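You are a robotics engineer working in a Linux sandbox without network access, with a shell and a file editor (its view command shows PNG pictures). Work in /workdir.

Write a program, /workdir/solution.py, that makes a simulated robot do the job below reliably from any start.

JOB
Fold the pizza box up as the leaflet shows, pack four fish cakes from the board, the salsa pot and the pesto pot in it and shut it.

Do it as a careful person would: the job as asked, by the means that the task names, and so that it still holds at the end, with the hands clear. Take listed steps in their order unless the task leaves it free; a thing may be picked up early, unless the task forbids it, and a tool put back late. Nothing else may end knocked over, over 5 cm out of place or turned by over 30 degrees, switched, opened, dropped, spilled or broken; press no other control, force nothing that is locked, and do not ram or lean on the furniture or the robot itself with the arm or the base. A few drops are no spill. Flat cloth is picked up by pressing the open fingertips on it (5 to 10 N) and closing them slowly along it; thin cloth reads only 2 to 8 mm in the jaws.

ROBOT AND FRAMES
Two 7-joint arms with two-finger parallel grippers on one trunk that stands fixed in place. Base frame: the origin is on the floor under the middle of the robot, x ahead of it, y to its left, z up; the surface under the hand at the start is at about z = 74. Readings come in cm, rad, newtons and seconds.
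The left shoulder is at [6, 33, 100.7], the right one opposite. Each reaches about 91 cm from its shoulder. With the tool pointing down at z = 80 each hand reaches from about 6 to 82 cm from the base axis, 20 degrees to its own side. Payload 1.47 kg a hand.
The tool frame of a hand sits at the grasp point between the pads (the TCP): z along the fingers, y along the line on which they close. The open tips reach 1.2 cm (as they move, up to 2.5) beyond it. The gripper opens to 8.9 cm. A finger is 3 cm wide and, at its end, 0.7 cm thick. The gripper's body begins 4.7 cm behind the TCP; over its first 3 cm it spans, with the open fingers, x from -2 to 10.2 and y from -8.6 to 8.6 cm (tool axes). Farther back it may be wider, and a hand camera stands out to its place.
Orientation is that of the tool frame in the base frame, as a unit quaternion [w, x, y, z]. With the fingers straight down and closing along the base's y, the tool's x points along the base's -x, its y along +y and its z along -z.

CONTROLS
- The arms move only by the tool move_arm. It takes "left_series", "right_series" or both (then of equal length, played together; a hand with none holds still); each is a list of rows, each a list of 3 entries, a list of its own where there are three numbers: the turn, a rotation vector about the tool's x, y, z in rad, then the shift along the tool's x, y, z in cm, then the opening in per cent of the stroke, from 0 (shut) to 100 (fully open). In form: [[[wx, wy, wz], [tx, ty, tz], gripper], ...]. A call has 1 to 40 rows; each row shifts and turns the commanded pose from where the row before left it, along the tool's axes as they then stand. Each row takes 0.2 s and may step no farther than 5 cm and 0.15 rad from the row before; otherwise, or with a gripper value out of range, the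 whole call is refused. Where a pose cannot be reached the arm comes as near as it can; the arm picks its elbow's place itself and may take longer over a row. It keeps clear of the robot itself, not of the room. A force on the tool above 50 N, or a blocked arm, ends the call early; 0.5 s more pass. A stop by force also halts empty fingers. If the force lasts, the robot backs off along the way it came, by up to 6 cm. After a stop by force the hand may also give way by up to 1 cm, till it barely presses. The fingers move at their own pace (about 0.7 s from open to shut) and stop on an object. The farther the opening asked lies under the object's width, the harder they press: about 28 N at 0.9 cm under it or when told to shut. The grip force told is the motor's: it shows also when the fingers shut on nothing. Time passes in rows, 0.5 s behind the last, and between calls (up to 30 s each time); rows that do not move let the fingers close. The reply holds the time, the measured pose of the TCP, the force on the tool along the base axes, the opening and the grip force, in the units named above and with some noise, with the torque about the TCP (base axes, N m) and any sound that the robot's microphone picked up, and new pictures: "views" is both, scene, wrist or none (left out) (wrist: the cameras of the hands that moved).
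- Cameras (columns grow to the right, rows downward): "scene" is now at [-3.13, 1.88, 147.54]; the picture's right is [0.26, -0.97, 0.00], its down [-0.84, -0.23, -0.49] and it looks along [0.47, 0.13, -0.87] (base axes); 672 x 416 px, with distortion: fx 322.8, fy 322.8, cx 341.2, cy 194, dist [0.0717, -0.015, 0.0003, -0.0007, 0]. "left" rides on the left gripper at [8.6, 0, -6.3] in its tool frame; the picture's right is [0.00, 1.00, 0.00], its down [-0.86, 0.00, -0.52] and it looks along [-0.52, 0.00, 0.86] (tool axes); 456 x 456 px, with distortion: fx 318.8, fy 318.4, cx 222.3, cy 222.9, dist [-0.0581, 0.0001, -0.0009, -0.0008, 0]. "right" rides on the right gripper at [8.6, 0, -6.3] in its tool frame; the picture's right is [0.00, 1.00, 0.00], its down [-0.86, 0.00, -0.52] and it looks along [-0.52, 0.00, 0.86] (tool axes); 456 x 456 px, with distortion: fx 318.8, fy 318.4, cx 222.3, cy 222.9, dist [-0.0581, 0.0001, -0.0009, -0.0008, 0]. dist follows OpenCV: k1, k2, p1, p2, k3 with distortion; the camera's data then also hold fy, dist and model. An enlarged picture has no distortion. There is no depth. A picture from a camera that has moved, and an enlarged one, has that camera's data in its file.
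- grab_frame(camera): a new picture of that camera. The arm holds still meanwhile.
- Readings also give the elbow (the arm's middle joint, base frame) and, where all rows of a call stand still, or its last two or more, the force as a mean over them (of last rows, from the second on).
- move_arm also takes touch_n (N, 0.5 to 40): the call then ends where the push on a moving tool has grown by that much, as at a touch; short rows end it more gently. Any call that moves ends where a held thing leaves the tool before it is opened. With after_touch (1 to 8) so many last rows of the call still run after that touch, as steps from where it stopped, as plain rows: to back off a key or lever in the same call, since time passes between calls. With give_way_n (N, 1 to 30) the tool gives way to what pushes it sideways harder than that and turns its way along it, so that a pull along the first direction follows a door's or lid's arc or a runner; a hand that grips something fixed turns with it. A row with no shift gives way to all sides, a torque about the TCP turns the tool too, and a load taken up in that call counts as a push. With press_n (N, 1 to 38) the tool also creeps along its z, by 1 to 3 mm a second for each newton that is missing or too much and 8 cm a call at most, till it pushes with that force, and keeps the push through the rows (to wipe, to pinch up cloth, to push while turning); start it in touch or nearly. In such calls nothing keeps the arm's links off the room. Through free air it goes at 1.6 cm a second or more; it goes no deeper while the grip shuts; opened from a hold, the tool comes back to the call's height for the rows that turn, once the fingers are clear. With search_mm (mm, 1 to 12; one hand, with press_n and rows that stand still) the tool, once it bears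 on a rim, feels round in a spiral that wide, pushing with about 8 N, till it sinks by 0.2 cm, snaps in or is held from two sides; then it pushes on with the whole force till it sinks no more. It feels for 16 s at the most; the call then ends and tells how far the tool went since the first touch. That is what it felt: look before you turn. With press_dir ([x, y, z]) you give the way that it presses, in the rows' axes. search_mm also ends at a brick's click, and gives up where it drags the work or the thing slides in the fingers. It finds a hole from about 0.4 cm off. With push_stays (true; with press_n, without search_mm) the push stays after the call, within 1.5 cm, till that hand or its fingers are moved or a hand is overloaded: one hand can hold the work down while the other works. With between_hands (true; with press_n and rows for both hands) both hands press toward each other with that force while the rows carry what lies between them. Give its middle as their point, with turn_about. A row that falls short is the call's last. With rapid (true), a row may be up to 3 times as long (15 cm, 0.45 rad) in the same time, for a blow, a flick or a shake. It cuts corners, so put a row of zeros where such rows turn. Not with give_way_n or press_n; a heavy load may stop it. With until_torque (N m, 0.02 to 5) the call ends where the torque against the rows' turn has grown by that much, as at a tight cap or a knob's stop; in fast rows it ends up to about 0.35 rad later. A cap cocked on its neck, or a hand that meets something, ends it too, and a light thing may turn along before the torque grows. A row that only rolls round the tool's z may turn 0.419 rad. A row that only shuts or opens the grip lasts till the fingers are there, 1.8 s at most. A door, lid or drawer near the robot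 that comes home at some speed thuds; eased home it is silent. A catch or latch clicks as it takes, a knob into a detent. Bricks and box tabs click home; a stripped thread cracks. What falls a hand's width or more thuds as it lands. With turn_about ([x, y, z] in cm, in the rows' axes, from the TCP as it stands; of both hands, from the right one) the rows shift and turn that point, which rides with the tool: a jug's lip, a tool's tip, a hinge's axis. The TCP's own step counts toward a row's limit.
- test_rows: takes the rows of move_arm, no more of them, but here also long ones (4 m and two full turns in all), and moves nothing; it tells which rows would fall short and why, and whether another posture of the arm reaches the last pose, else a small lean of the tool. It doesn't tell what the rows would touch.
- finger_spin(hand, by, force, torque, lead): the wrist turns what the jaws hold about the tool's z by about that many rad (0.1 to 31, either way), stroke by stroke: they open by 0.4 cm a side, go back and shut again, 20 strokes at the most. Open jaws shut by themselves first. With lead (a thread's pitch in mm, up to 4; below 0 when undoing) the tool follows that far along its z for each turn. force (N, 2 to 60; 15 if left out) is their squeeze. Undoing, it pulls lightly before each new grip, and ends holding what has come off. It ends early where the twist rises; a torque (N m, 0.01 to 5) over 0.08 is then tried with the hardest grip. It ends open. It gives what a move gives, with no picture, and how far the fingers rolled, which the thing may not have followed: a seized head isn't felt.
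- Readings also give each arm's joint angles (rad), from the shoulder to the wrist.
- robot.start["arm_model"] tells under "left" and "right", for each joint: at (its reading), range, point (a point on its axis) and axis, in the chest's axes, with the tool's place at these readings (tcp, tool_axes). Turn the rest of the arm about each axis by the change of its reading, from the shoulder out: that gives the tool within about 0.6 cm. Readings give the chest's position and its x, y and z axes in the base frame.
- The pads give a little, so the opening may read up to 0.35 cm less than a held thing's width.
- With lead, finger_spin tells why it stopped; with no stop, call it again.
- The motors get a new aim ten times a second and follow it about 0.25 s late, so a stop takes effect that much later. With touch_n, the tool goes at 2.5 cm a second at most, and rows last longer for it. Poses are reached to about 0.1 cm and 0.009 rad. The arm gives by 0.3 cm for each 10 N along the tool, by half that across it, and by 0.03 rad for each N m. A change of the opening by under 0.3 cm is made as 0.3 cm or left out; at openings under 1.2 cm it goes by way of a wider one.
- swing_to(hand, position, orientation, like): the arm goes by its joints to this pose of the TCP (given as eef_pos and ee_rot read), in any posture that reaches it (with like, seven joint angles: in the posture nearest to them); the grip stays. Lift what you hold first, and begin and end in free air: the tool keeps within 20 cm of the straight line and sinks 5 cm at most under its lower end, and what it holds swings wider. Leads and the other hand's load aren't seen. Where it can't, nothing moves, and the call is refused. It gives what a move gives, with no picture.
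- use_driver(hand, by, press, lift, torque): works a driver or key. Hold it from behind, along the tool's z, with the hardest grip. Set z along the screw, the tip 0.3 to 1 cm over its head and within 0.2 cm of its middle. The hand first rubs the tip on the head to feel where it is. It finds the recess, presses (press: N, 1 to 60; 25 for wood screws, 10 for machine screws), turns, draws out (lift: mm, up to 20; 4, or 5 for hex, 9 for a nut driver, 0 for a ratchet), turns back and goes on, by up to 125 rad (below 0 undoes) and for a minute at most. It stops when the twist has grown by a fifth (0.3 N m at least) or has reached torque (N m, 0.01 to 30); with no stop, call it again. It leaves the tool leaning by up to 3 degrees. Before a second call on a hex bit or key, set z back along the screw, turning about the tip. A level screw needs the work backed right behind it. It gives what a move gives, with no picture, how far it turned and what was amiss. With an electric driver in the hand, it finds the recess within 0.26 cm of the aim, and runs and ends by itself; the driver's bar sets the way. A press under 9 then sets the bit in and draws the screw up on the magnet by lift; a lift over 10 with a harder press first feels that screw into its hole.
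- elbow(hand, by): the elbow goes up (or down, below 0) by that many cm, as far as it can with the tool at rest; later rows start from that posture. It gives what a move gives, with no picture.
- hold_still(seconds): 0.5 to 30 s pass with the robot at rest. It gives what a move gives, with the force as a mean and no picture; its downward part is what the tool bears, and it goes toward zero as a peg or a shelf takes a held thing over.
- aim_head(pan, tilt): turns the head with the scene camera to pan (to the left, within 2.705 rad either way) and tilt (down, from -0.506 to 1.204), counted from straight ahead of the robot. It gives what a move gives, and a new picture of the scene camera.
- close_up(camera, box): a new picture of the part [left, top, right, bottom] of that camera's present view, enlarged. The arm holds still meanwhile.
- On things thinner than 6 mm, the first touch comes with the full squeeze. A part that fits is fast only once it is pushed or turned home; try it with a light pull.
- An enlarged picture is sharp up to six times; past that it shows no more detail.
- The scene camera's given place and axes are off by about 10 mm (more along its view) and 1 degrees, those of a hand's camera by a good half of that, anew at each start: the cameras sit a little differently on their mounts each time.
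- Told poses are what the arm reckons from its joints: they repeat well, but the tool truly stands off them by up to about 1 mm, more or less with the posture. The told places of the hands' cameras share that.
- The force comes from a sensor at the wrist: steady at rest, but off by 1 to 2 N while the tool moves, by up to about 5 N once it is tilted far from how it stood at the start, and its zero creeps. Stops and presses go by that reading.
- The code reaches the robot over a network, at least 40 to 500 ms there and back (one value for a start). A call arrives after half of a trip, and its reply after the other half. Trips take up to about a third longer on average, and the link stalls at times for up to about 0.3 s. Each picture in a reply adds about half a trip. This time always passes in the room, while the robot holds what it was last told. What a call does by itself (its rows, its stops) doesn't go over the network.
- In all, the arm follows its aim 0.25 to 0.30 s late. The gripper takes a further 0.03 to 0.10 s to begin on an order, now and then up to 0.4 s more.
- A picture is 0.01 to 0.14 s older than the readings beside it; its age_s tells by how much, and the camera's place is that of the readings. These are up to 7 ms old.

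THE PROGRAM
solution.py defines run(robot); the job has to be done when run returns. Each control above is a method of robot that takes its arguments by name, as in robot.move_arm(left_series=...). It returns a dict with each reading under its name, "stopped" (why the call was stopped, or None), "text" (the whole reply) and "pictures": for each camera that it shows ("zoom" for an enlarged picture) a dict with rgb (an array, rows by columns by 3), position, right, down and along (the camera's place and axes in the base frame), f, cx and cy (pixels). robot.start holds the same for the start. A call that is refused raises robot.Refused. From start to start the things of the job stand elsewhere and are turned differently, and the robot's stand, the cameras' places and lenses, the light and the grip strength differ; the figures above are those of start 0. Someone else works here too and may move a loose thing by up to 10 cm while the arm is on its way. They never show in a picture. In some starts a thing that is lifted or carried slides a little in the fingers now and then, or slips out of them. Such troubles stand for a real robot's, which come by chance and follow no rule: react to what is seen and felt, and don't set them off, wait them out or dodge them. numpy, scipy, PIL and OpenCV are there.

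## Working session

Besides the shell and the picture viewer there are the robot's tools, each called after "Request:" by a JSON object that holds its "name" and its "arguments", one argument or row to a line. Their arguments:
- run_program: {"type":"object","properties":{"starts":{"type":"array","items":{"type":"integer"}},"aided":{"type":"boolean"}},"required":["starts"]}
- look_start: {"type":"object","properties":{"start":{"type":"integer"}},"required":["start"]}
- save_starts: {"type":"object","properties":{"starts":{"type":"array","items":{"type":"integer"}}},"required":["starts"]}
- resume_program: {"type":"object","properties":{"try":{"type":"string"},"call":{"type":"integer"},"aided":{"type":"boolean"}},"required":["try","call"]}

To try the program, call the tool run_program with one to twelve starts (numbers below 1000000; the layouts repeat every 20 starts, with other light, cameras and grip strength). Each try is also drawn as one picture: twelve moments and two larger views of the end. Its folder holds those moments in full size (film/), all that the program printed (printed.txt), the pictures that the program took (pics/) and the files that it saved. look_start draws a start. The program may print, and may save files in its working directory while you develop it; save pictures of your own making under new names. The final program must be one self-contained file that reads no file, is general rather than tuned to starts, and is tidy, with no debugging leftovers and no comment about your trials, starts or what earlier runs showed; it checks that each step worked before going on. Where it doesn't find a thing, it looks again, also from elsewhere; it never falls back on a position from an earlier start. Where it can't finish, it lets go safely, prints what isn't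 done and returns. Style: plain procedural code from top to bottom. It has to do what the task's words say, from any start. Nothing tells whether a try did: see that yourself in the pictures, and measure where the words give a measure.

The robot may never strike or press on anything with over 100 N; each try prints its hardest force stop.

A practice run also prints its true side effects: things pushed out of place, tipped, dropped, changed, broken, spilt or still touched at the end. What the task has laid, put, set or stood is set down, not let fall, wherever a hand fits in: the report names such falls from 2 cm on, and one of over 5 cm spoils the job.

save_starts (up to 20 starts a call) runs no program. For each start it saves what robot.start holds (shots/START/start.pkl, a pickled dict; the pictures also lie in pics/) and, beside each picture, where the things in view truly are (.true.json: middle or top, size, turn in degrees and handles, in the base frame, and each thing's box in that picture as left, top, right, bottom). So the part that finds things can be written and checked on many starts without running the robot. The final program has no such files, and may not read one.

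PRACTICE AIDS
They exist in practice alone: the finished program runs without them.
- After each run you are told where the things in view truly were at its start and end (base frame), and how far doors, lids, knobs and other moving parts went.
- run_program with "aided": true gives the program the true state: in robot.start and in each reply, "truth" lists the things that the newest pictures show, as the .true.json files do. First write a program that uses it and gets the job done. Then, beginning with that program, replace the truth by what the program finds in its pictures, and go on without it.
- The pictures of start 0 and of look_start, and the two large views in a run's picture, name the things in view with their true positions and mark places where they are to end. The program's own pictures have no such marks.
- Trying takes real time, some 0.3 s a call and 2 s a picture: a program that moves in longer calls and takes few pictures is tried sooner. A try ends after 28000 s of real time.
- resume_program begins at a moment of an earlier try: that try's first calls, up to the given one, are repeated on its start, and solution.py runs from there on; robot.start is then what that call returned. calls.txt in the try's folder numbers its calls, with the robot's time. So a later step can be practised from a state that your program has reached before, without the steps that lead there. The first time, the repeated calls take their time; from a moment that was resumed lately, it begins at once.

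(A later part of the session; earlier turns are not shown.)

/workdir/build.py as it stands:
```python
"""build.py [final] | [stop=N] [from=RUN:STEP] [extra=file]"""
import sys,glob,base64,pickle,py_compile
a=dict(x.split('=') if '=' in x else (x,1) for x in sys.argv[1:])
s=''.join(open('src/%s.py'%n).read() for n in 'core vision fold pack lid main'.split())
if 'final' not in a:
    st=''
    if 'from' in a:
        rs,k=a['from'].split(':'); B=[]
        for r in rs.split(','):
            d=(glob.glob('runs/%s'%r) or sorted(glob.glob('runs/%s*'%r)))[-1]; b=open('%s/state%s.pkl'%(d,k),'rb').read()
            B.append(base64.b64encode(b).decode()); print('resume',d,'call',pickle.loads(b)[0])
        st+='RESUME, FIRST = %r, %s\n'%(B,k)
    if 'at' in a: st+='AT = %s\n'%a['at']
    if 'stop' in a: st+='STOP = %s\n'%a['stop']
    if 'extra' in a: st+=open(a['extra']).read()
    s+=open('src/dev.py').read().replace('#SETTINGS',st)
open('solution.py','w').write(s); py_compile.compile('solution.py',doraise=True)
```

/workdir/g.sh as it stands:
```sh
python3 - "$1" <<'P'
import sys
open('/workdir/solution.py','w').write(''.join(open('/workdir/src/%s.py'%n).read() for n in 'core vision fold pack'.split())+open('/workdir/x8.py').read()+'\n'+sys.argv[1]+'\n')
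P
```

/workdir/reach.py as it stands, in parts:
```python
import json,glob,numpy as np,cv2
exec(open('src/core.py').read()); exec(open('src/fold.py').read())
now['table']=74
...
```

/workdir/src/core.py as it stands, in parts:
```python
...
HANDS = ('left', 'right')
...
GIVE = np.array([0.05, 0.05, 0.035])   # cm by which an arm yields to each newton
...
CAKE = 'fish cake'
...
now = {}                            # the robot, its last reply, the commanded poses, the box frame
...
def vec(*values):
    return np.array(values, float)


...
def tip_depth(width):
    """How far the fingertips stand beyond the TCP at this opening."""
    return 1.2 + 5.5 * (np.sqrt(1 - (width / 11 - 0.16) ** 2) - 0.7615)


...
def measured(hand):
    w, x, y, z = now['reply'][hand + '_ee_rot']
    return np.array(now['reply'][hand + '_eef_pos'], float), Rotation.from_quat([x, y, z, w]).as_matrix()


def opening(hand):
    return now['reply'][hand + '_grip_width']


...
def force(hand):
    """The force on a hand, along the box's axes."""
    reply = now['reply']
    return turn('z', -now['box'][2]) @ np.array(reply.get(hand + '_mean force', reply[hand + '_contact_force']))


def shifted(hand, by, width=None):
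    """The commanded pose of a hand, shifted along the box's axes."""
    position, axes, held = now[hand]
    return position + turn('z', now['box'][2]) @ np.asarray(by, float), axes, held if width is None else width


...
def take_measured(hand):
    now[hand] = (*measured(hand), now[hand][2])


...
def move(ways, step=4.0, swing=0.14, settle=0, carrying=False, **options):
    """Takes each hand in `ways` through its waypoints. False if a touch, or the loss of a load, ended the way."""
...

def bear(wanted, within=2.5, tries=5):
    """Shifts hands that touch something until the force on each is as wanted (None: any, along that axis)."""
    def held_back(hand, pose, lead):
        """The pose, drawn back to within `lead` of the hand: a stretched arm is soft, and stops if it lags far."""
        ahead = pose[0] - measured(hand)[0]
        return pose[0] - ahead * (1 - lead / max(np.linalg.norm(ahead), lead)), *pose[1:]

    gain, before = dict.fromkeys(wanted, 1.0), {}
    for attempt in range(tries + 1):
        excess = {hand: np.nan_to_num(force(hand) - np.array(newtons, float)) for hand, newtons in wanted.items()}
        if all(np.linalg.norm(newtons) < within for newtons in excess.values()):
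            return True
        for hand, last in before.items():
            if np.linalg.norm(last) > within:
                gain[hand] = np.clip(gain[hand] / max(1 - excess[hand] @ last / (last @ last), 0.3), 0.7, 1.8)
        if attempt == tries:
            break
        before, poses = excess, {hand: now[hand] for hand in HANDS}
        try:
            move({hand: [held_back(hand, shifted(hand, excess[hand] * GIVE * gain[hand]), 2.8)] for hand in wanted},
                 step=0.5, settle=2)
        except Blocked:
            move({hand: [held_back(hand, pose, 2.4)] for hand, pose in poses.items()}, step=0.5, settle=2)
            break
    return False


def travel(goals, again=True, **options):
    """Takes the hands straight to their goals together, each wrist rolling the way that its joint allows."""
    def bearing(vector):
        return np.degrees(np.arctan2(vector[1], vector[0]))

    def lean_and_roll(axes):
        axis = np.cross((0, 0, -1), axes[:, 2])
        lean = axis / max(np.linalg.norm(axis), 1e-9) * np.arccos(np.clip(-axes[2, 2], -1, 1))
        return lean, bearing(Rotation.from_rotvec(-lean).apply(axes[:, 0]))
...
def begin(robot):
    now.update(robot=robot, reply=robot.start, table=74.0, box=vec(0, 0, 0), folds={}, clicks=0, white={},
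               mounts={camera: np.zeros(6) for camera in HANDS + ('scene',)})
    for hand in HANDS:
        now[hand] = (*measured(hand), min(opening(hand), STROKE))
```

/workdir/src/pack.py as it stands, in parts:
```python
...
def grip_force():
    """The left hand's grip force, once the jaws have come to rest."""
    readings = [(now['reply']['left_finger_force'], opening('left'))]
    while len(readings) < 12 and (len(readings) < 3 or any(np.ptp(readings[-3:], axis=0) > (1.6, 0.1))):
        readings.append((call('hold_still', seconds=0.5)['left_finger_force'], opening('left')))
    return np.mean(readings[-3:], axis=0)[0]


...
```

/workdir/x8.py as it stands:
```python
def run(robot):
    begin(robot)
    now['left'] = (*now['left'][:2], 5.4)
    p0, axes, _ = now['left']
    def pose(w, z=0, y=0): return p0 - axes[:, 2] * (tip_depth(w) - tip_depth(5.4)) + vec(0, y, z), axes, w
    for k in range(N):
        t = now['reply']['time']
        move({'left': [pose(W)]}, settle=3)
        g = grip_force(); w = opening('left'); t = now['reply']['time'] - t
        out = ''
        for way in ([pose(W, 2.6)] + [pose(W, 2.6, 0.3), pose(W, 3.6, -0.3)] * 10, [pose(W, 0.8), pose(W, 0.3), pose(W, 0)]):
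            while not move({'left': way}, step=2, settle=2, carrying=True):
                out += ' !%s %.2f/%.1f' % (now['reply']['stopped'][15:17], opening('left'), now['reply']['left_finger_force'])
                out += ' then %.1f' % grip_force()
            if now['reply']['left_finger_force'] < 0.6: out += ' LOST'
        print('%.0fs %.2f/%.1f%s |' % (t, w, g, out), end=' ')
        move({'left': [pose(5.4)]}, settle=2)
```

```bash
cd /workdir && python3 - <<'P'
s=open('src/core.py').read()
old=s[s.index('def bear('):s.index('def travel(')]
new='''def lag(hand, pose):
    return np.linalg.norm(pose[0] - measured(hand)[0])


def held_back(hand, pose, most):
    """The pose, drawn back until the hand lags it by `most`: a stretched arm is soft, and stops if it lags far."""
    return pose[0] + (measured(hand)[0] - pose[0]) * (1 - most / max(lag(hand, pose), most)), *pose[1:]


def bear(wanted, within=2.5, tries=5):
    """Shifts hands that touch something until the force on each is as wanted (None: any, along that axis)."""
    gain, before = dict.fromkeys(wanted, 1.0), {}
    for attempt in range(tries + 1):
        excess = {hand: np.nan_to_num(force(hand) - np.array(newtons, float))
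                  for hand, newtons in wanted.items() if lag(hand, now[hand]) < 2.6}
        if all(np.linalg.norm(newtons) < within for newtons in excess.values()):
            return True
        for hand, last in before.items():
            if hand in excess and np.linalg.norm(last) > within:
                gain[hand] = np.clip(gain[hand] / max(1 - excess[hand] @ last / (last @ last), 0.3), 0.7, 1.8)
        if attempt == tries:
            break
        before, poses = excess, {hand: now[hand] for hand in HANDS}
        try:
            move({hand: [held_back(hand, shifted(hand, excess[hand] * GIVE * gain[hand]), 2.8)] for hand in excess},
                 step=0.5, settle=2)
        except Blocked:
            move({hand: [held_back(hand, pose, 2.4)] for hand, pose in poses.items()}, step=0.5, settle=2)
            break
    return False


'''
open('src/core.py','w').write(s.replace(old,new))
P
python3 build.py from=103_start44:7 stop=7; cat runs/102_start40/printed.txt; sed -n 20,60p runs/102_start40/calls.txt | cut -c1-200
```

```text
resume runs/103_start44 call 184
The box is folded, packed and shut.
20 32.9 s grab_frame
21 38.8 s move_arm
22 38.8 s close_up
23 39.3 s grab_frame
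24 42.6 s move_arm
25 42.6 s close_up
26 44.9 s move_arm
27 46.3 s move_arm
28 47.7 s move_arm
29 47.8 s close_up
30 50.0 s move_arm
31 52.0 s move_arm
32 53.8 s move_arm
33 55.0 s move_arm
34 56.2 s move_arm
35 58.8 s move_arm
36 59.8 s move_arm
37 61.9 s move_arm
38 63.6 s move_arm
39 64.8 s move_arm
40 66.1 s move_arm
41 68.7 s move_arm
42 69.7 s move_arm
43 72.7 s move_arm
44 74.5 s move_arm
45 76.7 s move_arm
46 78.9 s move_arm
47 80.9 s move_arm
48 85.4 s hold_still
49 87.4 s move_arm
50 88.4 s move_arm
51 89.6 s move_arm
52 89.6 s close_up
53 91.9 s move_arm
54 93.2 s move_arm
55 94.3 s move_arm
56 94.4 s close_up
57 95.3 s move_arm
58 97.3 s move_arm
59 99.1 s move_arm
60 100.3 s move_arm
```

Request:
{"name": "resume_program", "arguments": {
  "try": "103_start44",
  "call": 184,
  "aided": true
}}

```text
start 44: the program ran to its end; ended at 483 s after 67 calls; force stops 0; side effects: none; picture: runs/118_start44/film.png
truly, at the start (base frame, cm): pizza box middle [50.4, -31.0, 74.1], turned -177.0 degrees; fish cake middle [55.0, 1.9, 76.2], turned -167.0 degrees; pizza box inside top [50.4, -31.2, 74.3], turned -177.0 degrees; fish cake middle [61.7, -3.2, 76.2], turned 143.0 degrees; fish cake middle [60.2, 8.7, 76.2], turned -67.0 degrees; fish cake middle [66.9, 3.6, 76.2], turned -117.0 degrees; salsa pot middle [72.4, 10.8, 76.5], turned -37.0 degrees; pesto pot middle [65.7, 15.8, 76.5], turned -17.0 degrees; pizza box right side middle [38.3, -31.7, 74.1], turned to 0.0 degrees (shut 90.0, open 0.0); pizza box right front ear middle [37.7, -19.4, 74.1], turned to -0.0 degrees (shut 90.0, open 0.0); pizza box front wall middle [49.7, -18.9, 74.1], turned to -0.0 degrees (shut 90.0, open 0.0); pizza box wall top middle [49.6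, -16.2, 74.1], turned to -0.0 degrees (shut 90.0, open 0.0); pizza box right back ear middle [39.0, -43.7, 74.1], turned to 0.0 degrees (shut 90.0, open 0.0); pizza box inner wall middle [49.4, -13.5, 74.1], turned to 0.0 degrees (shut 90.0, open 0.0); pizza box back wall middle [51.0, -43.1, 74.1], turned to -0.0 degrees (shut 90.0, open 0.0); pizza box left side middle [62.4, -30.3, 74.1], turned to 0.0 degrees (shut 90.0, open 0.0)
truly, at the end (base frame, cm): pizza box middle [50.6, -20.9, 74.1], turned 180.0 degrees; fish cake middle [55.0, 1.9, 76.2], turned -167.0 degrees; pizza box inside top [50.6, -21.1, 74.3], turned 180.0 degrees; fish cake middle [61.7, -3.2, 76.2], turned 143.0 degrees; fish cake middle [60.2, 8.7, 76.2], turned -67.0 degrees; fish cake middle [66.9, 3.6, 76.2], turned -117.0 degrees; salsa pot middle [72.4, 10.8, 76.5], turned -37.0 degrees; pesto pot middle [65.7, 15.8, 76.5], turned -17.0 degrees; pizza box lid flap middle [50.6, -49.2, 89.6], turned to 57.5 degrees (shut 90.0, open 0.0); pizza box left lid wing middle [59.8, -41.1, 84.1], turned to 90.3 degrees (shut 90.0, open 0.0); pizza box wall top middle [50.7, -11.6, 79.0], turned to 81.4 degrees (shut 90.0, open 0.0); pizza box lid middle [50.6, -41.9, 82.3], turned to -0.6 degrees (shut 90.0, open 0.0); pizza box front wall middle [50.7, -11.2, 76.6], turned to 89.5 degrees (shut 90.0, open 0.0); pizza box inner wall middle [50.7, -11.9, 76.7], turned to 97.6 degrees (shut 90.0, open 0.0); pizza box right lid wing middle [41.6, -41.0, 84.0], turned to 95.1 degrees (shut 90.0, open 0.0); board middle [63.7, 6.3, 74.6], turned -37.0 degrees
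truly, parts that move: pizza box right side turns from 90 (shut) to 0 (open) degrees: 0 at the start, 0 to 91.6 on the way, 91.6 at the end; pizza box right front ear turns from 90 (shut) to 0 (open) degrees: -0 at the start, -0 to -0 on the way, -0 at the end; pizza box front wall turns from 90 (shut) to 0 (open) degrees: -0 at the start, -0 to 89.5 on the way, 89.5 at the end; pizza box wall top turns from 90 (shut) to 0 (open) degrees: -0 at the start, -0 to 81.4 on the way, 81.4 at the end; pizza box right back ear turns from 90 (shut) to 0 (open) degrees: 0 at the start, 0 to 90.5 on the way, 90.5 at the end; pizza box inner wall turns from 90 (shut) to 0 (open) degrees: 0 at the start, 0 to 97.6 on the way, 97.6 at the end; pizza box back wall turns from 90 (shut) to 0 (open) degrees: -0 at the start, -0 to 36.8 on the way, 36.3 at the end; pizza box left side turns from 90 (shut) to 0 (open) degrees: 0 at the start, 0 to 89.3 on the way, 89.3 at the end
t483 251 bw=36 fw=90 iw=98 lbe=87 lf=58 lfe=90 llw=90 ls=89 rbe=90 rfe=90 rlw=95 rs=92 wt=81
```

```bash
cd /workdir && grep -n -E "bear|!" runs/118_start44/brief.txt | cut -c1-200 | head -12; grep -c "" runs/102_start40/calls.txt; ls runs/102_start40/pics | head -3; python3 grip.py 2>&1 | head -5; cat grip.py
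```

```text
7:190 t361 bear:256<fold_panel:805 L[-10.1 -24.2 1.3] F[-12.9 4.5 4.5] w6.5 g7.1 R[2.5 -24.1 0.7] F[1.7 -0.5 27.4] w0.0 g22.3 
20:203 t388 bear:256<press_down:716 L[-3.2 -20.2 1.1] F[-2.4 5.2 13.6] w0.0 g22.5 
21:204 t390 bear:256<press_down:716 L[-3.2 -20.2 1.1] F[-0.7 2.5 21.3] w0.0 g22.4 
22:205 t391 bear:256<press_down:716 L[-3.2 -20.2 1.1] F[-0.3 1.1 22.6] w0.0 g22.5 
27:210 t397 bear:256<fold_panel:799 R[11.1 -21.5 0.3] F[0.1 0.6 2.4] w6.3 g0.0 
28:211 t398 bear:256<fold_panel:799 R[11.3 -21.4 0.2] F[0.3 0.8 3.7] w6.4 g1.0 
30:213 t401 bear:256<fold_panel:805 R[9.7 -21.5 0.3] F[12.5 0.4 0.4] w6.5 g6.3 
34:217 t408 bear:256<fold_panel:799 R[10.7 -21.5 0.3] F[0.1 -0.2 2.8] w6.3 g0.5 
49:232 t442 bear:256<fold_panel:805 R[-1.9 -33.4 0.2] F[1.5 -11.8 1.7] w6.5 g6.2 
354
000_left.json
000_left.png
000_right.json
import sys,glob,re
for d in sum([sorted(glob.glob('runs/%s*'%a)) for a in sys.argv[1:]],[]):
    out=[]; cur=None
    for l in open(d+'/brief.txt'):
        m=re.match(r'\d+ t\d+ (pack_item|tighten|carry|take|grip_force)\S* L\[(\S+) (\S+) (\S+)\] F\[\S+ \S+ (\S+)\] w(\S+) g(\S+)',l)
        if re.match(r'\d+ t\d+ (look_down|items_below)',l):
            if cur: out.append(cur)
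            cur=''
        if m and float(m.group(6))<5.3: cur+=' %s%s/%s'%('c' if m.group(1)=='carry' else '',m.group(6),m.group(7))
        if l.startswith('  !') and 'left the tool' in l and cur: cur+='!'
    if cur: out.append(cur)
    print(d[5:],' |'.join(out))
```

```bash
cd /workdir && sh g.sh "N, W = 50, 4.45" && echo ok
```

```text
ok
```

Request:
{"name": "resume_program", "arguments": {
  "try": "102_start45",
  "call": 344
}}

```text
start 45: the program ran to its end; ended at 1349 s after 339 calls; force stops 0; side effects: none; picture: runs/119_start45/film.png
truly, at the start (base frame, cm): pizza box middle [42.5, -14.2, 74.1], turned 156.0 degrees; fish cake middle [48.5, 26.5, 76.2], turned -11.0 degrees; pizza box inside top [42.4, -14.3, 74.3], turned 156.0 degrees; fish cake middle [51.4, 18.4, 76.2], turned -111.0 degrees; fish cake middle [59.3, 21.2, 76.2], turned -161.0 degrees; fish cake middle [56.4, 29.3, 76.2], turned -61.0 degrees; salsa pot middle [53.4, 37.8, 76.5], turned 19.0 degrees; pesto pot middle [45.5, 35.0, 76.5], turned 39.0 degrees; board middle [52.4, 28.1, 74.6], turned 19.0 degrees; pizza box right front ear middle [36.4, 1.9, 74.1], turned to -0.0 degrees (shut 90.0, open 0.0); pizza box front wall middle [47.4, -3.1, 74.1], turned to -0.0 degrees (shut 90.0, open 0.0); pizza box wall top middle [48.5, -0.6, 74.1], turned to -0.0 degrees (shut 90.0, open 0.0); pizza box right side middle [31.5, -9.3, 74.1], turned to 0.0 degrees (shut 90.0, open 0.0); pizza box inner wall middle [49.6, 1.8, 74.1], turned to 0.0 degrees (shut 90.0, open 0.0); pizza box left front ear middle [58.5, -7.9, 74.1], turned to -0.0 degrees (shut 90.0, open 0.0); pizza box right back ear middle [26.6, -20.3, 74.1], turned to 0.0 degrees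 (shut 90.0, open 0.0)
truly, at the end (base frame, cm): pizza box middle [42.9, -4.0, 74.1], turned 180.0 degrees; fish cake middle [46.6, -9.7, 75.3], turned -111.0 degrees; pizza box inside top [42.9, -4.2, 74.3], turned 180.0 degrees; fish cake middle [39.1, -9.8, 75.3], turned -160.0 degrees; fish cake middle [46.5, -4.5, 75.3], turned -10.0 degrees; fish cake middle [56.4, 29.0, 76.2], turned -62.0 degrees; salsa pot middle [53.4, 37.8, 76.5], turned 19.0 degrees; pesto pot middle [45.5, 35.0, 76.5], turned 39.0 degrees; board middle [52.4, 28.1, 74.6], turned 19.0 degrees; pizza box lid flap middle [42.7, -32.1, 89.9], turned to 56.4 degrees (shut 90.0, open 0.0); pizza box left lid wing middle [51.9, -24.1, 84.2], turned to 90.1 degrees (shut 90.0, open 0.0); pizza box lid middle [42.7, -24.9, 82.5], turned to -0.5 degrees (shut 90.0, open 0.0); pizza box right lid wing middle [33.8, -24.0, 84.2], turned to 96.3 degrees (shut 90.0, open 0.0); pizza box front wall middle [42.9, 5.7, 76.6], turned to 89.5 degrees (shut 90.0, open 0.0); pizza box wall top middle [42.9, 5.3, 79.0], turned to 81.1 degrees (shut 90.0, open 0.0); pizza box inner wall middle [42.9, 4.9, 76.7], turned to 97.9 degrees (shut 90.0, open 0.0)
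truly, parts that move: pizza box right front ear turns from 90 (shut) to 0 (open) degrees: -0 at the start, -0 to -0 on the way, -0 at the end; pizza box front wall turns from 90 (shut) to 0 (open) degrees: -0 at the start, -0 to 89.5 on the way, 89.5 at the end; pizza box wall top turns from 90 (shut) to 0 (open) degrees: -0 at the start, -0 to 81.1 on the way, 81.1 at the end; pizza box right side turns from 90 (shut) to 0 (open) degrees: 0 at the start, 0 to 0 on the way, 0 at the end; pizza box inner wall turns from 90 (shut) to 0 (open) degrees: 0 at the start, 0 to 97.9 on the way, 97.9 at the end; pizza box left front ear turns from 90 (shut) to 0 (open) degrees: -0 at the start, -0 to -0 on the way, -0 at the end; pizza box right back ear turns from 90 (shut) to 0 (open) degrees: 0 at the start, 0 to 0 on the way, 0 at the end; pizza box lid flap turns from 90 (shut) to 0 (open) degrees: 56.4 at the start, 56.4 to 56.4 on the way, 56.4 at the end
5s 4.48/2.2 | 5s 4.52/1.5 | 4s 4.48/1.7 | 5s 4.52/1.1 | 4s 4.48/1.9 | 5s 4.52/1.3 | 5s 4.48/1.5 | 6s 4.52/1.6 | 4s 4.40/2.1 | 7s 4.48/1.4 | 5s 4.52/1.2 | 4s 4.32/3.0 | 5s 4.44/1.9 | 4s 4.48/1.5 | 4s 4.36/2.3 | 4s 4.48/1.3 | 5s 4.48/1.2 | 4s 4.40/1.9 | 5s 4.48/1.3 | 4s 4.40/2.0 | 6s 4.52/1.6 | 4s 4.48/2.0 !5  4.48/1.0 then 1.1 | 4s 4.44/1.6 | 4s 4.48/1.6 | 4s 4.36/2.3 | 4s 4.48/1.3 | 5s 4.52/1.2 | 5s 4.48/1.6 | 6s 4.48/1.7 | 5s 4.56/1.1 | 4s 4.48/1.2 !4  4.44/0.1 then 0.1 LOST | 4s 4.48/1.8 | 6s 4.52/1.5 | 4s 4.48/1.5 | 5s 4.56/1.4 | 4s 4.52/1.5 | 4s 4.32/3.0 | 6s 4.48/1.1 | 5s 4.36/2.1 | 6s 4.48/1.3 | 6s 4.48/1.2 | 5s 4.56/1.4 | 4s 4.48/1.0 | 5s 4.52/1.3 | 4s 4.48/1.3 | 5s 4.44/1.8 | 4s 4.48/1.3 | 5s 4.48/1.3 | 5s 4.48/1.4 | 5s 4.52/1.2 |
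```

```bash
cd /workdir && for d in runs/10[4-9]_* runs/11[0-6]_*; do echo "$d: $(tail -2 $d/solution.py | tr '\n' ' ' | cut -c1-100)"; cut -c1-420 $d/printed.txt | head -3; done
```

```text
runs/104_start45:         s = robot.hold_still(seconds=0.5)         print(s['left_grip_width'], s['left_finger_force']
616.9 4.12 2.8 [59.2, 21.84, 78.31] [0.1, 0.3, 0.6] None
4.12 2.8
4.12 3.4
runs/105_start45:         s = robot.hold_still(seconds=0.5)         print(s['left_grip_width'], s['left_finger_force']
667.7 4.08 3.2 [56.32, 29.87, 78.24] [0.3, 0.2, 0.0] None
4.08 2.6
4.08 2.7
runs/106_start45:         s = robot.hold_still(seconds=0.5)         print(s['left_grip_width'], s['left_finger_force']
641.3 4.24 3.4 [48.45, 27.05, 78.19] [0.3, 0.1, -0.1] None
4.24 3.5
4.24 4.1
runs/107_start45:         s = robot.hold_still(seconds=0.5)         print(s['left_grip_width'], s['left_finger_force']
664.0 5.4 0.2 [56.41, 29.74, 77.98] [0.4, 0.4, -0.1] None
5.4 0.0
5.4 0.0
runs/108_start45:             raw([5.4] * 3) PROFILES = [('direct', [[4.1] * 4], 10)] 
direct 4.32/1.9!4  4.08/3.0 4.08/2.8
direct 4.16/1.8 4.16/2.3 4.16/2.1
direct 4.00/3.8 4.00/3.3 4.00/3.4
runs/109_start45:  PROFILES = [('slow', [list(np.arange(5.3,4.14,-0.05))+[4.1]*3], 8), ('ramp', [[5.07,4.75,4.42,4.1,4
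slow 4.24/4.4 4.24/4.2 4.24/3.9
slow 4.24/3.5 4.24/3.4 4.24/4.3
slow 4.36/7.5!27 4.24/3.6 4.24/3.2
runs/110_start45:  PROFILES = [('moving', [[(4.1, 0.1*(k%2)) for k in range(21)]], 8), ('long', [[4.1]*21], 8)] 
moving (1.9s)4.24/3.4!8  4.20/3.7 4.16/2.6
moving (1.9s)4.24/3.3!7  4.08/2.1 4.08/2.4
moving (5.0s)4.16/2.2 4.16/2.6 4.16/2.8
runs/111_start45:  PROFILES = [('relax', [[4.05]*3+[4.18]*8], 10)] + [('%.2f'%w, [[w], [w]*6], 4) for w in (4.4, 4.25,
relax (2.0s)4.28/3.9!8  4.24/2.6 4.24/2.3
relax (2.9s)4.16/2.6 4.16/3.1 4.16/2.9
relax (3.0s)4.16/3.1 4.16/2.7 4.16/2.8
runs/112_start45:  PROFILES = [('3.95', [[3.95]*5], 24)] 
3.95 (2.2s)4.12/6.0 4.12/5.9
3.95 (1.8s)4.12/5.1 4.12/4.9
3.95 (2.1s)4.16/6.2!5  4.04/2.1
runs/113_start45:  PROFILES = [('4.55', [[4.55]*7], 12), ('4.45', [[4.45]*7], 24), ('4.38', [[4.38]*7], 12)] 

4.55: 4.56/1.9 4.56/1.8 | 4.44/2.5 4.44/1.7 | 4.60/2.2 4.60/1.5 | 4.64/1.8!7  4.64/1.9 | 4.56/1.1 4.56/1.7 | 4.44/2.4 4.44/2.3 | 4.56/1.3 4.56/1.6 | 4.64/0.7!7  4.64/0.4 | 4.60/1.2 4.60/1.4 | 4.60/2.0!7  4.60/1.6 | 4.44/1.9 4.44/2.1 | 4.60/2.0 4.60/1.1 | 
4.45: 4.52/5.9!7  4.52/1.5 | 4.56/1.1!7  4.52/1.3 | 4.48/1.2 4.48/1.6 | 4.67/0.0!7  3.96/13.7 | 4.32/2.1 4.32/2.2 | 4.48/1.4 4.48/1.8 | 4.56/2.1!7  4.52/1.4 | 4.52/1.5!6  4.52/1.2 | 4.56/1.2!7  4.52/1.1 | 4.48/0.7 4.48/1.1 | 4.56/1.5!7  4.52/0.8 | 4.48/1.2 4.48/1.2 | 4.40/1.3 4.40/1.5 | 4.40/1.7 4.40/2.0 | 4.52/1.9!7  4.52/0.9 | 4.40/1.9 4.40/1.7 | 4.52/0.9!7  4.48/1.2 | 4.56/2.9!7  4.48/0.6 | 4.60/2.7!6  4.36/1.8 | 
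runs/114_start45:  N, W = 30, 4.45 
5s 4.48/2.2 2.1 1.3 1.8 4.48 | 5s 4.52/1.5 1.6 1.3 1.7 4.52 | 4s 4.48/1.6 2.3 1.6 1.9 4.48 | 5s 4.52/1.4 2.1 1.6 1.6 4.52 | 4s 4.32/3.0 2.3 3.0 2.7 4.32 | 7s 4.52/1.1 1.4 1.1 1.0 4.52 | 4s 4.48/1.6 1.6 1.6 1.4 4.48 | 4s 4.40/2.3 1.9 1.8 1.7 4.40 | 5s 4.40/2.2 2.1 1.9 2.1 4.40 | 5s 4.40/2.5 2.2 1.4 1.6 4.40 | 5s 4.48/1.4 1.2 1.0 0.8 4.48 | 5s 4.48/1.1 1.0 1.3 1.5 4.48 | 5s 4.48/1.4 1.2 1.4 1.2 4.48 | 5s 4.52/1.5 1.2 1
runs/115_start24:  N, W = 30, 4.45 
4s 4.52/1.5 1.5 2.1 1.9 4.52 | 4s 4.52/2.0 1.9 1.3 1.4 4.52 | 4s 4.49/1.9 2.0 2.0 1.8 4.49 | 8s 4.52/1.8 1.2 1.6 1.3 4.52 | 4s 4.52/1.9 2.0 1.7 1.6 4.52 | 6s 4.56/1.4 1.4 1.8 1.9 4.52 | 4s 4.52/2.2 1.9 1.7 2.1 4.52 | 6s 4.56/1.4 1.2! 1.8 1.3 4.56 | 4s 4.52/1.5 1.7 1.7 1.8 4.52 | 4s 4.52/2.0 1.5 1.7 1.4 4.52 | 8s 4.52/1.7 1.7 1.5 1.3 4.52 | 4s 4.52/2.1 1.7 1.8 1.9 4.52 | 7s 4.52/1.6 1.5 1.8 1.9 4.52 | 4s 4.52/2.1 1.7 
runs/116_start24:  N, W = 50, 4.45 
4s 4.52/1.5 | 6s 4.52/1.2 | 4s 4.49/2.0 | 9s 4.56/1.5 !1  4.52/1.3 then 1.4 | 4s 4.52/1.4 | 5s 4.52/2.0 !20 4.45/0.0 then 0.0 LOST | 4s 4.52/1.6 | 4s 4.52/2.0 | 5s 4.52/1.6 !4  4.52/1.2 then 1.1 | 4s 4.52/1.8 | 4s 4.49/1.8 | 5s 4.52/1.9 | 4s 4.52/1.7 | 4s 4.56/2.0 | 4s 4.52/1.5 | 4s 4.52/1.9 | 4s 4.56/1.6 | 4s 4.52/1.9 | 4s 4.52/1.7 !6  4.52/2.2 then 2.1 | 4s 4.52/1.8 !5  4.52/0.9 then 1.4 | 4s 4.52/1.9 | 4s 4.52/2.1
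```

```bash
cd /workdir && python3 - <<'P'
s=open('x8.py').read()
s=s.replace("""        print('%.0fs %.2f/%.1f%s |' % (t, w, g, out), end=' ')
""","""        G.append(g)
        if out or g > 5: print('%d: %.0fs %.2f/%.1f%s |' % (k, t, w, g, out), end=' ')
""").replace("    for k in range(N):","    G = []\n    for k in range(N):")
s+="\n    print('force', np.percentile(G, (0, 10, 50, 90, 100)).round(1))\n"
open('x8.py','w').write(s)
P
sh g.sh "N, W = 120, 4.3" && tail -8 solution.py
```

```text
            if now['reply']['left_finger_force'] < 0.6: out += ' LOST'
        G.append(g)
        if out or g > 5: print('%d: %.0fs %.2f/%.1f%s |' % (k, t, w, g, out), end=' ')
        move({'left': [pose(5.4)]}, settle=2)

    print('force', np.percentile(G, (0, 10, 50, 90, 100)).round(1))

N, W = 120, 4.3
```

Request:
{"name": "resume_program", "arguments": {
  "try": "102_start45",
  "call": 344
}}

```text
start 45: the program ran to its end; ended at 2287 s after 796 calls; force stops 0; side effects: none; picture: runs/120_start45/film.png
truly, at the start (base frame, cm): pizza box middle [42.5, -14.2, 74.1], turned 156.0 degrees; fish cake middle [48.5, 26.5, 76.2], turned -11.0 degrees; pizza box inside top [42.4, -14.3, 74.3], turned 156.0 degrees; fish cake middle [51.4, 18.4, 76.2], turned -111.0 degrees; fish cake middle [59.3, 21.2, 76.2], turned -161.0 degrees; fish cake middle [56.4, 29.3, 76.2], turned -61.0 degrees; salsa pot middle [53.4, 37.8, 76.5], turned 19.0 degrees; pesto pot middle [45.5, 35.0, 76.5], turned 39.0 degrees; board middle [52.4, 28.1, 74.6], turned 19.0 degrees; pizza box right front ear middle [36.4, 1.9, 74.1], turned to -0.0 degrees (shut 90.0, open 0.0); pizza box front wall middle [47.4, -3.1, 74.1], turned to -0.0 degrees (shut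 90.0, open 0.0); pizza box wall top middle [48.5, -0.6, 74.1], turned to -0.0 degrees (shut 90.0, open 0.0); pizza box right side middle [31.5, -9.3, 74.1], turned to 0.0 degrees (shut 90.0, open 0.0); pizza box inner wall middle [49.6, 1.8, 74.1], turned to 0.0 degrees (shut 90.0, open 0.0); pizza box left front ear middle [58.5, -7.9, 74.1], turned to -0.0 degrees (shut 90.0, open 0.0); pizza box right back ear middle [26.6, -20.3, 74.1], turned to 0.0 degrees (shut 90.0, open 0.0)
truly, at the end (base frame, cm): pizza box middle [42.9, -4.0, 74.1], turned 180.0 degrees; fish cake middle [46.6, -9.7, 75.3], turned -111.0 degrees; pizza box inside top [42.9, -4.2, 74.3], turned 180.0 degrees; fish cake middle [39.1, -9.8, 75.3], turned -160.0 degrees; fish cake middle [46.5, -4.5, 75.3], turned -10.0 degrees; fish cake middle [56.5, 29.7, 76.2], turned -62.0 degrees; salsa pot middle [53.4, 37.8, 76.5], turned 19.0 degrees; pesto pot middle [45.5, 35.0, 76.5], turned 39.0 degrees; board middle [52.4, 28.1, 74.6], turned 19.0 degrees; pizza box lid flap middle [42.7, -32.1, 89.9], turned to 56.4 degrees (shut 90.0, open 0.0); pizza box left lid wing middle [51.9, -24.1, 84.2], turned to 90.1 degrees (shut 90.0, open 0.0); pizza box lid middle [42.7, -24.9, 82.5], turned to -0.5 degrees (shut 90.0, open 0.0); pizza box right lid wing middle [33.8, -24.0, 84.2], turned to 96.3 degrees (shut 90.0, open 0.0); pizza box front wall middle [42.9, 5.7, 76.6], turned to 89.5 degrees (shut 90.0, open 0.0); pizza box wall top middle [42.9, 5.3, 79.0], turned to 81.1 degrees (shut 90.0, open 0.0); pizza box inner wall middle [42.9, 4.9, 76.7], turned to 97.9 degrees (shut 90.0, open 0.0)
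truly, parts that move: pizza box right front ear turns from 90 (shut) to 0 (open) degrees: -0 at the start, -0 to -0 on the way, -0 at the end; pizza box front wall turns from 90 (shut) to 0 (open) degrees: -0 at the start, -0 to 89.5 on the way, 89.5 at the end; pizza box wall top turns from 90 (shut) to 0 (open) degrees: -0 at the start, -0 to 81.1 on the way, 81.1 at the end; pizza box right side turns from 90 (shut) to 0 (open) degrees: 0 at the start, 0 to 0 on the way, 0 at the end; pizza box inner wall turns from 90 (shut) to 0 (open) degrees: 0 at the start, 0 to 97.9 on the way, 97.9 at the end; pizza box left front ear turns from 90 (shut) to 0 (open) degrees: -0 at the start, -0 to -0 on the way, -0 at the end; pizza box right back ear turns from 90 (shut) to 0 (open) degrees: 0 at the start, 0 to 0 on the way, 0 at the end; pizza box lid flap turns from 90 (shut) to 0 (open) degrees: 56.4 at the start, 56.4 to 56.4 on the way, 56.4 at the end
28: 5s 4.32/1.3 LOST LOST | 38: 4s 4.32/1.3 !6  4.32/1.6 then 1.2 | 50: 4s 4.32/1.4 !6  4.32/1.0 then 1.2 | 53: 4s 4.32/1.2 LOST | 60: 4s 4.24/1.7 !6  4.24/1.6 then 1.9 | 88: 4s 4.24/1.7 !6  4.24/2.5 then 2.0 | force [0.8 1.1 1.5 2.  2.5]
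```

```bash
cd /workdir && cat > x8.py <<'P'


def run(robot):
    begin(robot)
    now['left'] = (*now['left'][:2], 5.4)
    p0, axes, _ = now['left']
    def pose(w, z=0, y=0): return p0 - axes[:, 2] * (tip_depth(w) - tip_depth(5.4)) + vec(0, y, z), axes, w
    def zed():
        t = robot.grab_frame(camera='left')['truth']; p = measured('left')[0]
        c = min((np.array(x['centre']) for x in t if x['name'] == CAKE), key=lambda c: np.linalg.norm(c[:2] - p[:2]))
        return ' dz%.1f' % (c[2] - p[2])
    G, O = [], []
    for k in range(N):
        t = now['reply']['time']
        move({'left': [pose(W)]}, settle=3)
        g = grip_force(); w = opening('left'); t = now['reply']['time'] - t
        out = '' if k else zed()
        for way in ([pose(W, 2.6)] + [pose(W, 2.6, 0.3), pose(W, 3.6, -0.3)] * 10, [pose(W, 0.8), pose(W, 0.3), pose(W, 0)]):
            while not move({'left': way}, step=2, settle=2, carrying=True):
                out += ' !%s %.2f/%.1f' % (now['reply']['stopped'][15:17], opening('left'), now['reply']['left_finger_force'])
                out += ' then %.1f' % grip_force() + zed()
            if now['reply']['left_finger_force'] < 0.5: out += ' LOW %.1f' % grip_force() + zed()
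        G.append(g); O.append(w)
        if out or g > 5 or g < 0.8: print('%d: %.0fs %.2f/%.1f%s |' % (k, t, w, g, out), end=' ')
        move({'left': [pose(5.4)]}, settle=2)
    print('force', np.percentile(G, (0, 10, 50, 90, 100)).round(1), 'width', np.percentile(O, (0, 10, 50, 90, 100)).round(2))
P
sh g.sh "N, W = 150, 4.35"
```

```text
(no output)
```

Request:
{"name": "resume_program", "arguments": {
  "try": "100_start24",
  "call": 279,
  "aided": true
}}

```text
start 24: the program ran to its end; ended at 2906 s after 1322 calls; force stops 0; side effects: none; picture: runs/121_start24/film.png
truly, at the start (base frame, cm): pizza box middle [50.4, -31.0, 74.1], turned -177.0 degrees; fish cake middle [55.0, 1.9, 76.2], turned -167.0 degrees; pizza box inside top [50.4, -31.2, 74.3], turned -177.0 degrees; fish cake middle [61.7, -3.2, 76.2], turned 143.0 degrees; fish cake middle [60.2, 8.7, 76.2], turned -67.0 degrees; fish cake middle [66.9, 3.6, 76.2], turned -117.0 degrees; salsa pot middle [72.4, 10.8, 76.5], turned -37.0 degrees; pesto pot middle [65.7, 15.8, 76.5], turned -17.0 degrees; pizza box right side middle [38.3, -31.7, 74.1], turned to 0.0 degrees (shut 90.0, open 0.0); pizza box front wall middle [49.7, -18.9, 74.1], turned to -0.0 degrees (shut 90.0, open 0.0); pizza box back wall middle [51.0, -43.1, 74.1], turned to -0.0 degrees (shut 90.0, open 0.0); pizza box right front ear middle [37.7, -19.4, 74.1], turned to -0.0 degrees (shut 90.0, open 0.0); pizza box wall top middle [49.6, -16.2, 74.1], turned to -0.0 degrees (shut 90.0, open 0.0); pizza box right back ear middle [39.0, -43.7, 74.1], turned to 0.0 degrees (shut 90.0, open 0.0); pizza box left side middle [62.4, -30.3, 74.1], turned to 0.0 degrees (shut 90.0, open 0.0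); pizza box inner wall middle [49.4, -13.5, 74.1], turned to 0.0 degrees (shut 90.0, open 0.0)
truly, at the end (base frame, cm): pizza box middle [50.7, -20.9, 74.1], turned 179.0 degrees; fish cake middle [61.8, 0.0, 76.2], turned 149.0 degrees; pizza box inside top [50.7, -21.1, 74.3], turned 179.0 degrees; fish cake middle [55.0, 1.8, 76.2], turned -167.0 degrees; fish cake middle [60.2, 8.7, 76.2], turned -67.0 degrees; fish cake middle [66.9, 3.6, 76.2], turned -117.0 degrees; salsa pot middle [72.4, 10.8, 76.5], turned -37.0 degrees; pesto pot middle [65.7, 15.8, 76.5], turned -17.0 degrees; pizza box left front ear middle [57.5, -11.6, 76.6], turned to 89.6 degrees (shut 90.0, open 0.0); board middle [63.7, 6.3, 74.6], turned -37.0 degrees; pizza box front wall middle [50.7, -11.2, 76.6], turned to 89.5 degrees (shut 90.0, open 0.0); pizza box wall top middle [50.7, -11.6, 79.0], turned to 81.8 degrees (shut 90.0, open 0.0); pizza box lid flap middle [50.4, -49.0, 89.9], turned to 58.8 degrees (shut 90.0, open 0.0); pizza box inner wall middle [50.7, -11.9, 76.7], turned to 97.2 degrees (shut 90.0, open 0.0); pizza box left side middle [60.3, -21.0, 76.6], turned to 89.3 degrees (shut 90.0, open 0.0); pizza box left lid wing middle [59.7, -41.0, 84.2], turned to 90.4 degrees (shut 90.0, open 0.0)
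truly, parts that move: pizza box right side turns from 90 (shut) to 0 (open) degrees: 0 at the start, 0 to 0 on the way, 0 at the end; pizza box front wall turns from 90 (shut) to 0 (open) degrees: -0 at the start, -0 to 89.5 on the way, 89.5 at the end; pizza box back wall turns from 90 (shut) to 0 (open) degrees: -0 at the start, -0 to -0 on the way, -0 at the end; pizza box right front ear turns from 90 (shut) to 0 (open) degrees: -0 at the start, -0 to -0 on the way, -0 at the end; pizza box wall top turns from 90 (shut) to 0 (open) degrees: -0 at the start, -0 to 81.8 on the way, 81.8 at the end; pizza box right back ear turns from 90 (shut) to 0 (open) degrees: 0 at the start, 0 to 0 on the way, 0 at the end; pizza box left side turns from 90 (shut) to 0 (open) degrees: 0 at the start, 0 to 89.3 on the way, 89.3 at the end; pizza box inner wall turns from 90 (shut) to 0 (open) degrees: 0 at the start, 0 to 97.2 on the way, 97.2 at the end
9/0.0 LOW 0.1 dz-5.8 LOW 0.1 dz-2.2 | 101: 4s 4.39/0.0 LOW 0.1 dz-5.8 LOW 0.0 dz-2.2 | 102: 4s 4.39/0.0 LOW 0.1 dz-5.8 LOW 0.0 dz-2.2 | 103: 4s 4.39/0.0 LOW 0.1 dz-5.9 LOW 0.0 dz-2.3 | 104: 4s 4.39/0.0 LOW 0.1 dz-5.9 LOW 0.0 dz-2.2 | 105: 4s 4.39/0.0 LOW 0.1 dz-5.9 LOW 0.0 dz-2.3 | 106: 4s 4.39/0.1 LOW 0.1 dz-5.9 LOW 0.0 dz-2.3 | 107: 4s 4.36/0.1 LOW 0.1 dz-5.9 LOW 0.0 dz-2.3 | 108: 4s 4.36/0.0 LOW 0.1 dz-5.8 LOW 0.0 dz-2.3 | 109: 4s 4.36/0.1 LOW 0.1 dz-5.9 LOW 0.1 dz-2.3 | 110: 4s 4.36/0.1 LOW 0.1 dz-5.9 LOW 0.1 dz-2.3 | 111: 4s 4.36/0.0 LOW 0.1 dz-5.9 LOW 0.0 dz-2.3 | 112: 4s 4.36/0.1 LOW 0.0 dz-6.0 LOW 0.0 dz-2.3 | 113: 4s 4.36/0.0 LOW 0.1 dz-5.9 LOW 0.1 dz-2.3 | 114: 4s 4.36/0.1 LOW 0.1 dz-5.9 LOW 0.0 dz-2.3 | 115: 4s 4.36/0.1 LOW 0.1 dz-5.9 LOW 0.1 dz-2.3 | 116: 4s 4.36/0.0 LOW 0.1 dz-6.0 LOW 0.0 dz-2.3 | 117: 4s 4.36/0.1 LOW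 0.1 dz-5.9 LOW 0.1 dz-2.4 | 118: 4s 4.36/0.1 LOW 0.0 dz-5.9 LOW 0.1 dz-2.3 | 119: 4s 4.36/0.1 LOW 0.1 dz-6.0 LOW 0.1 dz-2.4 | 120: 4s 4.36/0.0 LOW 0.1 dz-6.0 LOW 0.1 dz-2.4 | 121: 4s 4.36/0.1 LOW 0.1 dz-6.0 LOW 0.1 dz-2.4 | 122: 4s 4.36/0.0 LOW 0.0 dz-6.0 LOW 0.1 dz-2.4 | 123: 4s 4.36/0.1 LOW 0.1 dz-6.0 LOW 0.1 dz-2.4 | 124: 4s 4.36/0.1 LOW 0.1 dz-6.0 LOW 0.0 dz-2.4 | 125: 4s 4.36/0.1 LOW 0.1 dz-6.0 LOW 0.1 dz-2.4 | 126: 4s 4.36/0.1 LOW 0.1 dz-6.0 LOW 0.1 dz-2.4 | 127: 4s 4.36/0.1 LOW 0.1 dz-6.0 LOW 0.0 dz-2.5 | 128: 4s 4.36/0.0 LOW 0.1 dz-6.1 LOW 0.0 dz-2.4 | 129: 4s 4.36/0.0 LOW 0.0 dz-6.0 LOW 0.1 dz-2.5 | 130: 4s 4.36/0.0 LOW 0.0 dz-6.1 LOW 0.0 dz-2.5 | 131: 4s 4.36/0.1 LOW 0.1 dz-6.1 LOW 0.0 dz-2.5 | 132: 4s 4.36/0.0 LOW 0.0 dz-6.1 LOW 0.0 dz-2.5 | 133: 4s 4.32/0.0 LOW 0.1 dz-6.1 LOW 0.0 dz-2.5 | 134: 4s 4.32/0.1 LOW 0.1 dz-6.1 LOW 0.0 dz-2.5 | 135: 4s 4.32/0.0 LOW 0.1 dz-6.1 LOW 0.0 dz-2.5 | 136: 4s 4.32/0.1 LOW 0.1 dz-6.1 LOW 0.1 dz-2.5 | 137: 4s 4.32/0.2 LOW 0.1 dz-6.1 LOW 0.0 dz-2.5 | 138: 4s 4.32/0.0 LOW 0.1 dz-6.1 LOW 0.1 dz-2.6 | 139: 4s 4.32/0.0 LOW 0.1 dz-6.1 LOW 0.1 dz-2.5 | 140: 4s 4.32/0.1 LOW 0.0 dz-6.1 LOW 0.1 dz-2.6 | 141: 4s 4.32/0.1 LOW 0.0 dz-6.2 LOW 0.0 dz-2.5 | 142: 4s 4.32/0.1 LOW 0.1 dz-6.2 LOW 0.0 dz-2.5 | 143: 4s 4.32/0.0 LOW 0.1 dz-6.2 LOW 0.1 dz-2.6 | 144: 4s 4.32/0.1 LOW 0.1 dz-6.2 LOW 0.1 dz-2.6 | 145: 4s 4.32/0.2 LOW 0.1 dz-6.2 LOW 0.1 dz-2.6 | 146: 4s 4.32/0.0 LOW 0.0 dz-6.2 LOW 0.0 dz-2.6 | 147: 4s 4.32/0.0 LOW 0.1 dz-6.1 LOW 0.1 dz-2.6 | 148: 4s 4.32/0.1 LOW 0.0 dz-6.2 LOW 0.1 dz-2.6 | 149: 4s 4.32/0.0 LOW 0.0 dz-6.2 LOW 0.1 dz-2.6 | force [0.  0.  1.4 2.5 3. ] width [4.28 4.32 4.39 4.49 4.49]
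```

```bash
cd /workdir && cut -c1-1500 runs/121_start24/printed.txt | head -3
```

```text
0: 4s 4.45/2.1 dz-2.0 | 29: 4s 4.49/2.5 !9  4.45/2.0 then 1.9 dz-2.6 | 34: 4s 4.49/1.6 !22 4.36/0.1 then 0.1 dz-4.9 LOW 0.1 dz-5.7 | 56: 4s 4.45/2.5 !24 4.45/2.0 then 1.8 dz-2.3 | 77: 4s 4.39/0.9 LOW 0.4 dz-2.0 | 80: 4s 4.36/1.1 LOW 1.1 dz-2.0 | 85: 4s 4.36/1.4 !22 4.32/0.1 then 0.1 dz-5.2 LOW 0.0 dz-5.7 LOW 0.0 dz-2.1 | 86: 4s 4.32/0.1 LOW 0.1 dz-5.7 LOW 0.1 dz-2.1 | 87: 4s 4.32/0.1 LOW 0.1 dz-5.7 LOW 0.0 dz-2.1 | 88: 4s 4.32/0.0 LOW 0.0 dz-5.8 LOW 0.0 dz-2.1 | 89: 4s 4.32/0.1 LOW 0.1 dz-5.7 LOW 0.2 dz-2.1 | 90: 4s 4.32/0.1 LOW 0.1 dz-5.7 LOW 0.1 dz-2.1 | 91: 4s 4.32/0.0 LOW 0.1 dz-5.8 LOW 0.1 dz-2.1 | 92: 4s 4.32/0.1 LOW 0.0 dz-5.8 LOW 0.1 dz-2.1 | 93: 4s 4.32/0.1 LOW 0.0 dz-5.8 LOW 0.1 dz-2.2 | 94: 4s 4.28/0.0 LOW 0.1 dz-5.8 LOW 0.1 dz-2.2 | 95: 4s 4.28/0.1 LOW 0.1 dz-5.7 LOW 0.1 dz-2.2 | 96: 4s 4.28/0.1 LOW 0.0 dz-5.8 LOW 0.1 dz-2.2 | 97: 4s 4.39/0.0 LOW 0.1 dz-5.8 LOW 0.1 dz-2.2 | 98: 4s 4.39/0.1 LOW 0.1 dz-5.8 LOW 0.1 dz-2.2 | 99: 4s 4.39/0.1 LOW 0.1 dz-5.8 LOW 0.0 dz-2.2 | 100: 4s 4.39/0.0 LOW 0.1 dz-5.8 LOW 0.1 dz-2.2 | 101: 4s 4.39/0.0 LOW 0.1 dz-5.8 LOW 0.0 dz-2.2 | 102: 4s 4.39/0.0 LOW 0.1 dz-5.8 LOW 0.0 dz-2.2 | 103: 4s 4.39/0.0 LOW 0.1 dz-5.9 LOW 0.0 dz-2.3 | 104: 4s 4.39/0.0 LOW 0.1 dz-5.9 LOW 0.0 dz-2.2 | 105: 4s 4.39/0.0 LOW 0.1 dz-5.9 LOW 0.0 dz-2.3 | 106: 4s 4.39/0.1 LOW 0.1 dz-5.9 LOW 0.0 dz-2.3 | 107: 4s 4.36/0.1 LOW 0.1 dz-5.9 LOW 0.0 dz-2.3 | 108: 4s 4.36/0.0 LOW 0.1 dz-5.8 LOW 0.0 dz-2.3 | 109: 4s 4.36/0.1 LOW 0.1 dz-5.9 LOW 0.1 dz-2.3 | 110: 4s 4.36/0.
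```

```bash
cd /workdir && cat > x8.py <<'P'


def run(robot):
    begin(robot)
    now['left'] = (*now['left'][:2], 5.4)
    p0, axes, _ = now['left']
    def pose(w, z=0, y=0): return p0 - axes[:, 2] * (tip_depth(w) - tip_depth(5.4)) + vec(0, y, z), axes, w
    def off():
        t = robot.grab_frame(camera='left')['truth']; p = measured('left')[0]
        return min((np.array(x['centre']) - p for x in t if x['name'] == CAKE), key=lambda c: np.linalg.norm(c[:2]))
    def zed(): return ' dz%.1f' % (off()[2] - off0[2])
    G, O, off0 = [], [], off()
    for k in range(N):
        if k % 3 == 0 or out:
            d = off() - off0
            if np.linalg.norm(d) > 2.5: print('gone', k); break
            p0 = measured('left')[0] + d; take_measured('left'); move({'left': [pose(5.4)]}, settle=2)
        t = now['reply']['time']
        move({'left': [pose(W)]}, settle=3)
        g = grip_force(); w = opening('left'); t = now['reply']['time'] - t
        out = ''
        for way in ([pose(W, 2.6)] + [pose(W, 2.6, 0.3), pose(W, 3.6, -0.3)] * 10, [pose(W, 0.8), pose(W, 0.3), pose(W, 0)]):
            while not move({'left': way}, step=2, settle=2, carrying=True):
                out += ' !%s %.2f/%.1f' % (now['reply']['stopped'][15:17], opening('left'), now['reply']['left_finger_force'])
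                out += ' then %.1f' % grip_force() + zed()
            if now['reply']['left_finger_force'] < 0.5: out += ' LOW'
        G.append(g); O.append(w)
        if out or g > 6.5 or g < 0.8: print('%d: %.2f/%.1f%s |' % (k, w, g, out), end=' ')
        move({'left': [pose(5.4)]}, settle=2)
    print('force', np.percentile(G, (0, 10, 50, 90, 100)).round(1), 'width', np.percentile(O, (0, 10, 50, 90, 100)).round(2))
P
sh g.sh "N, W = 120, 4.05"
```

```text
(no output)
```

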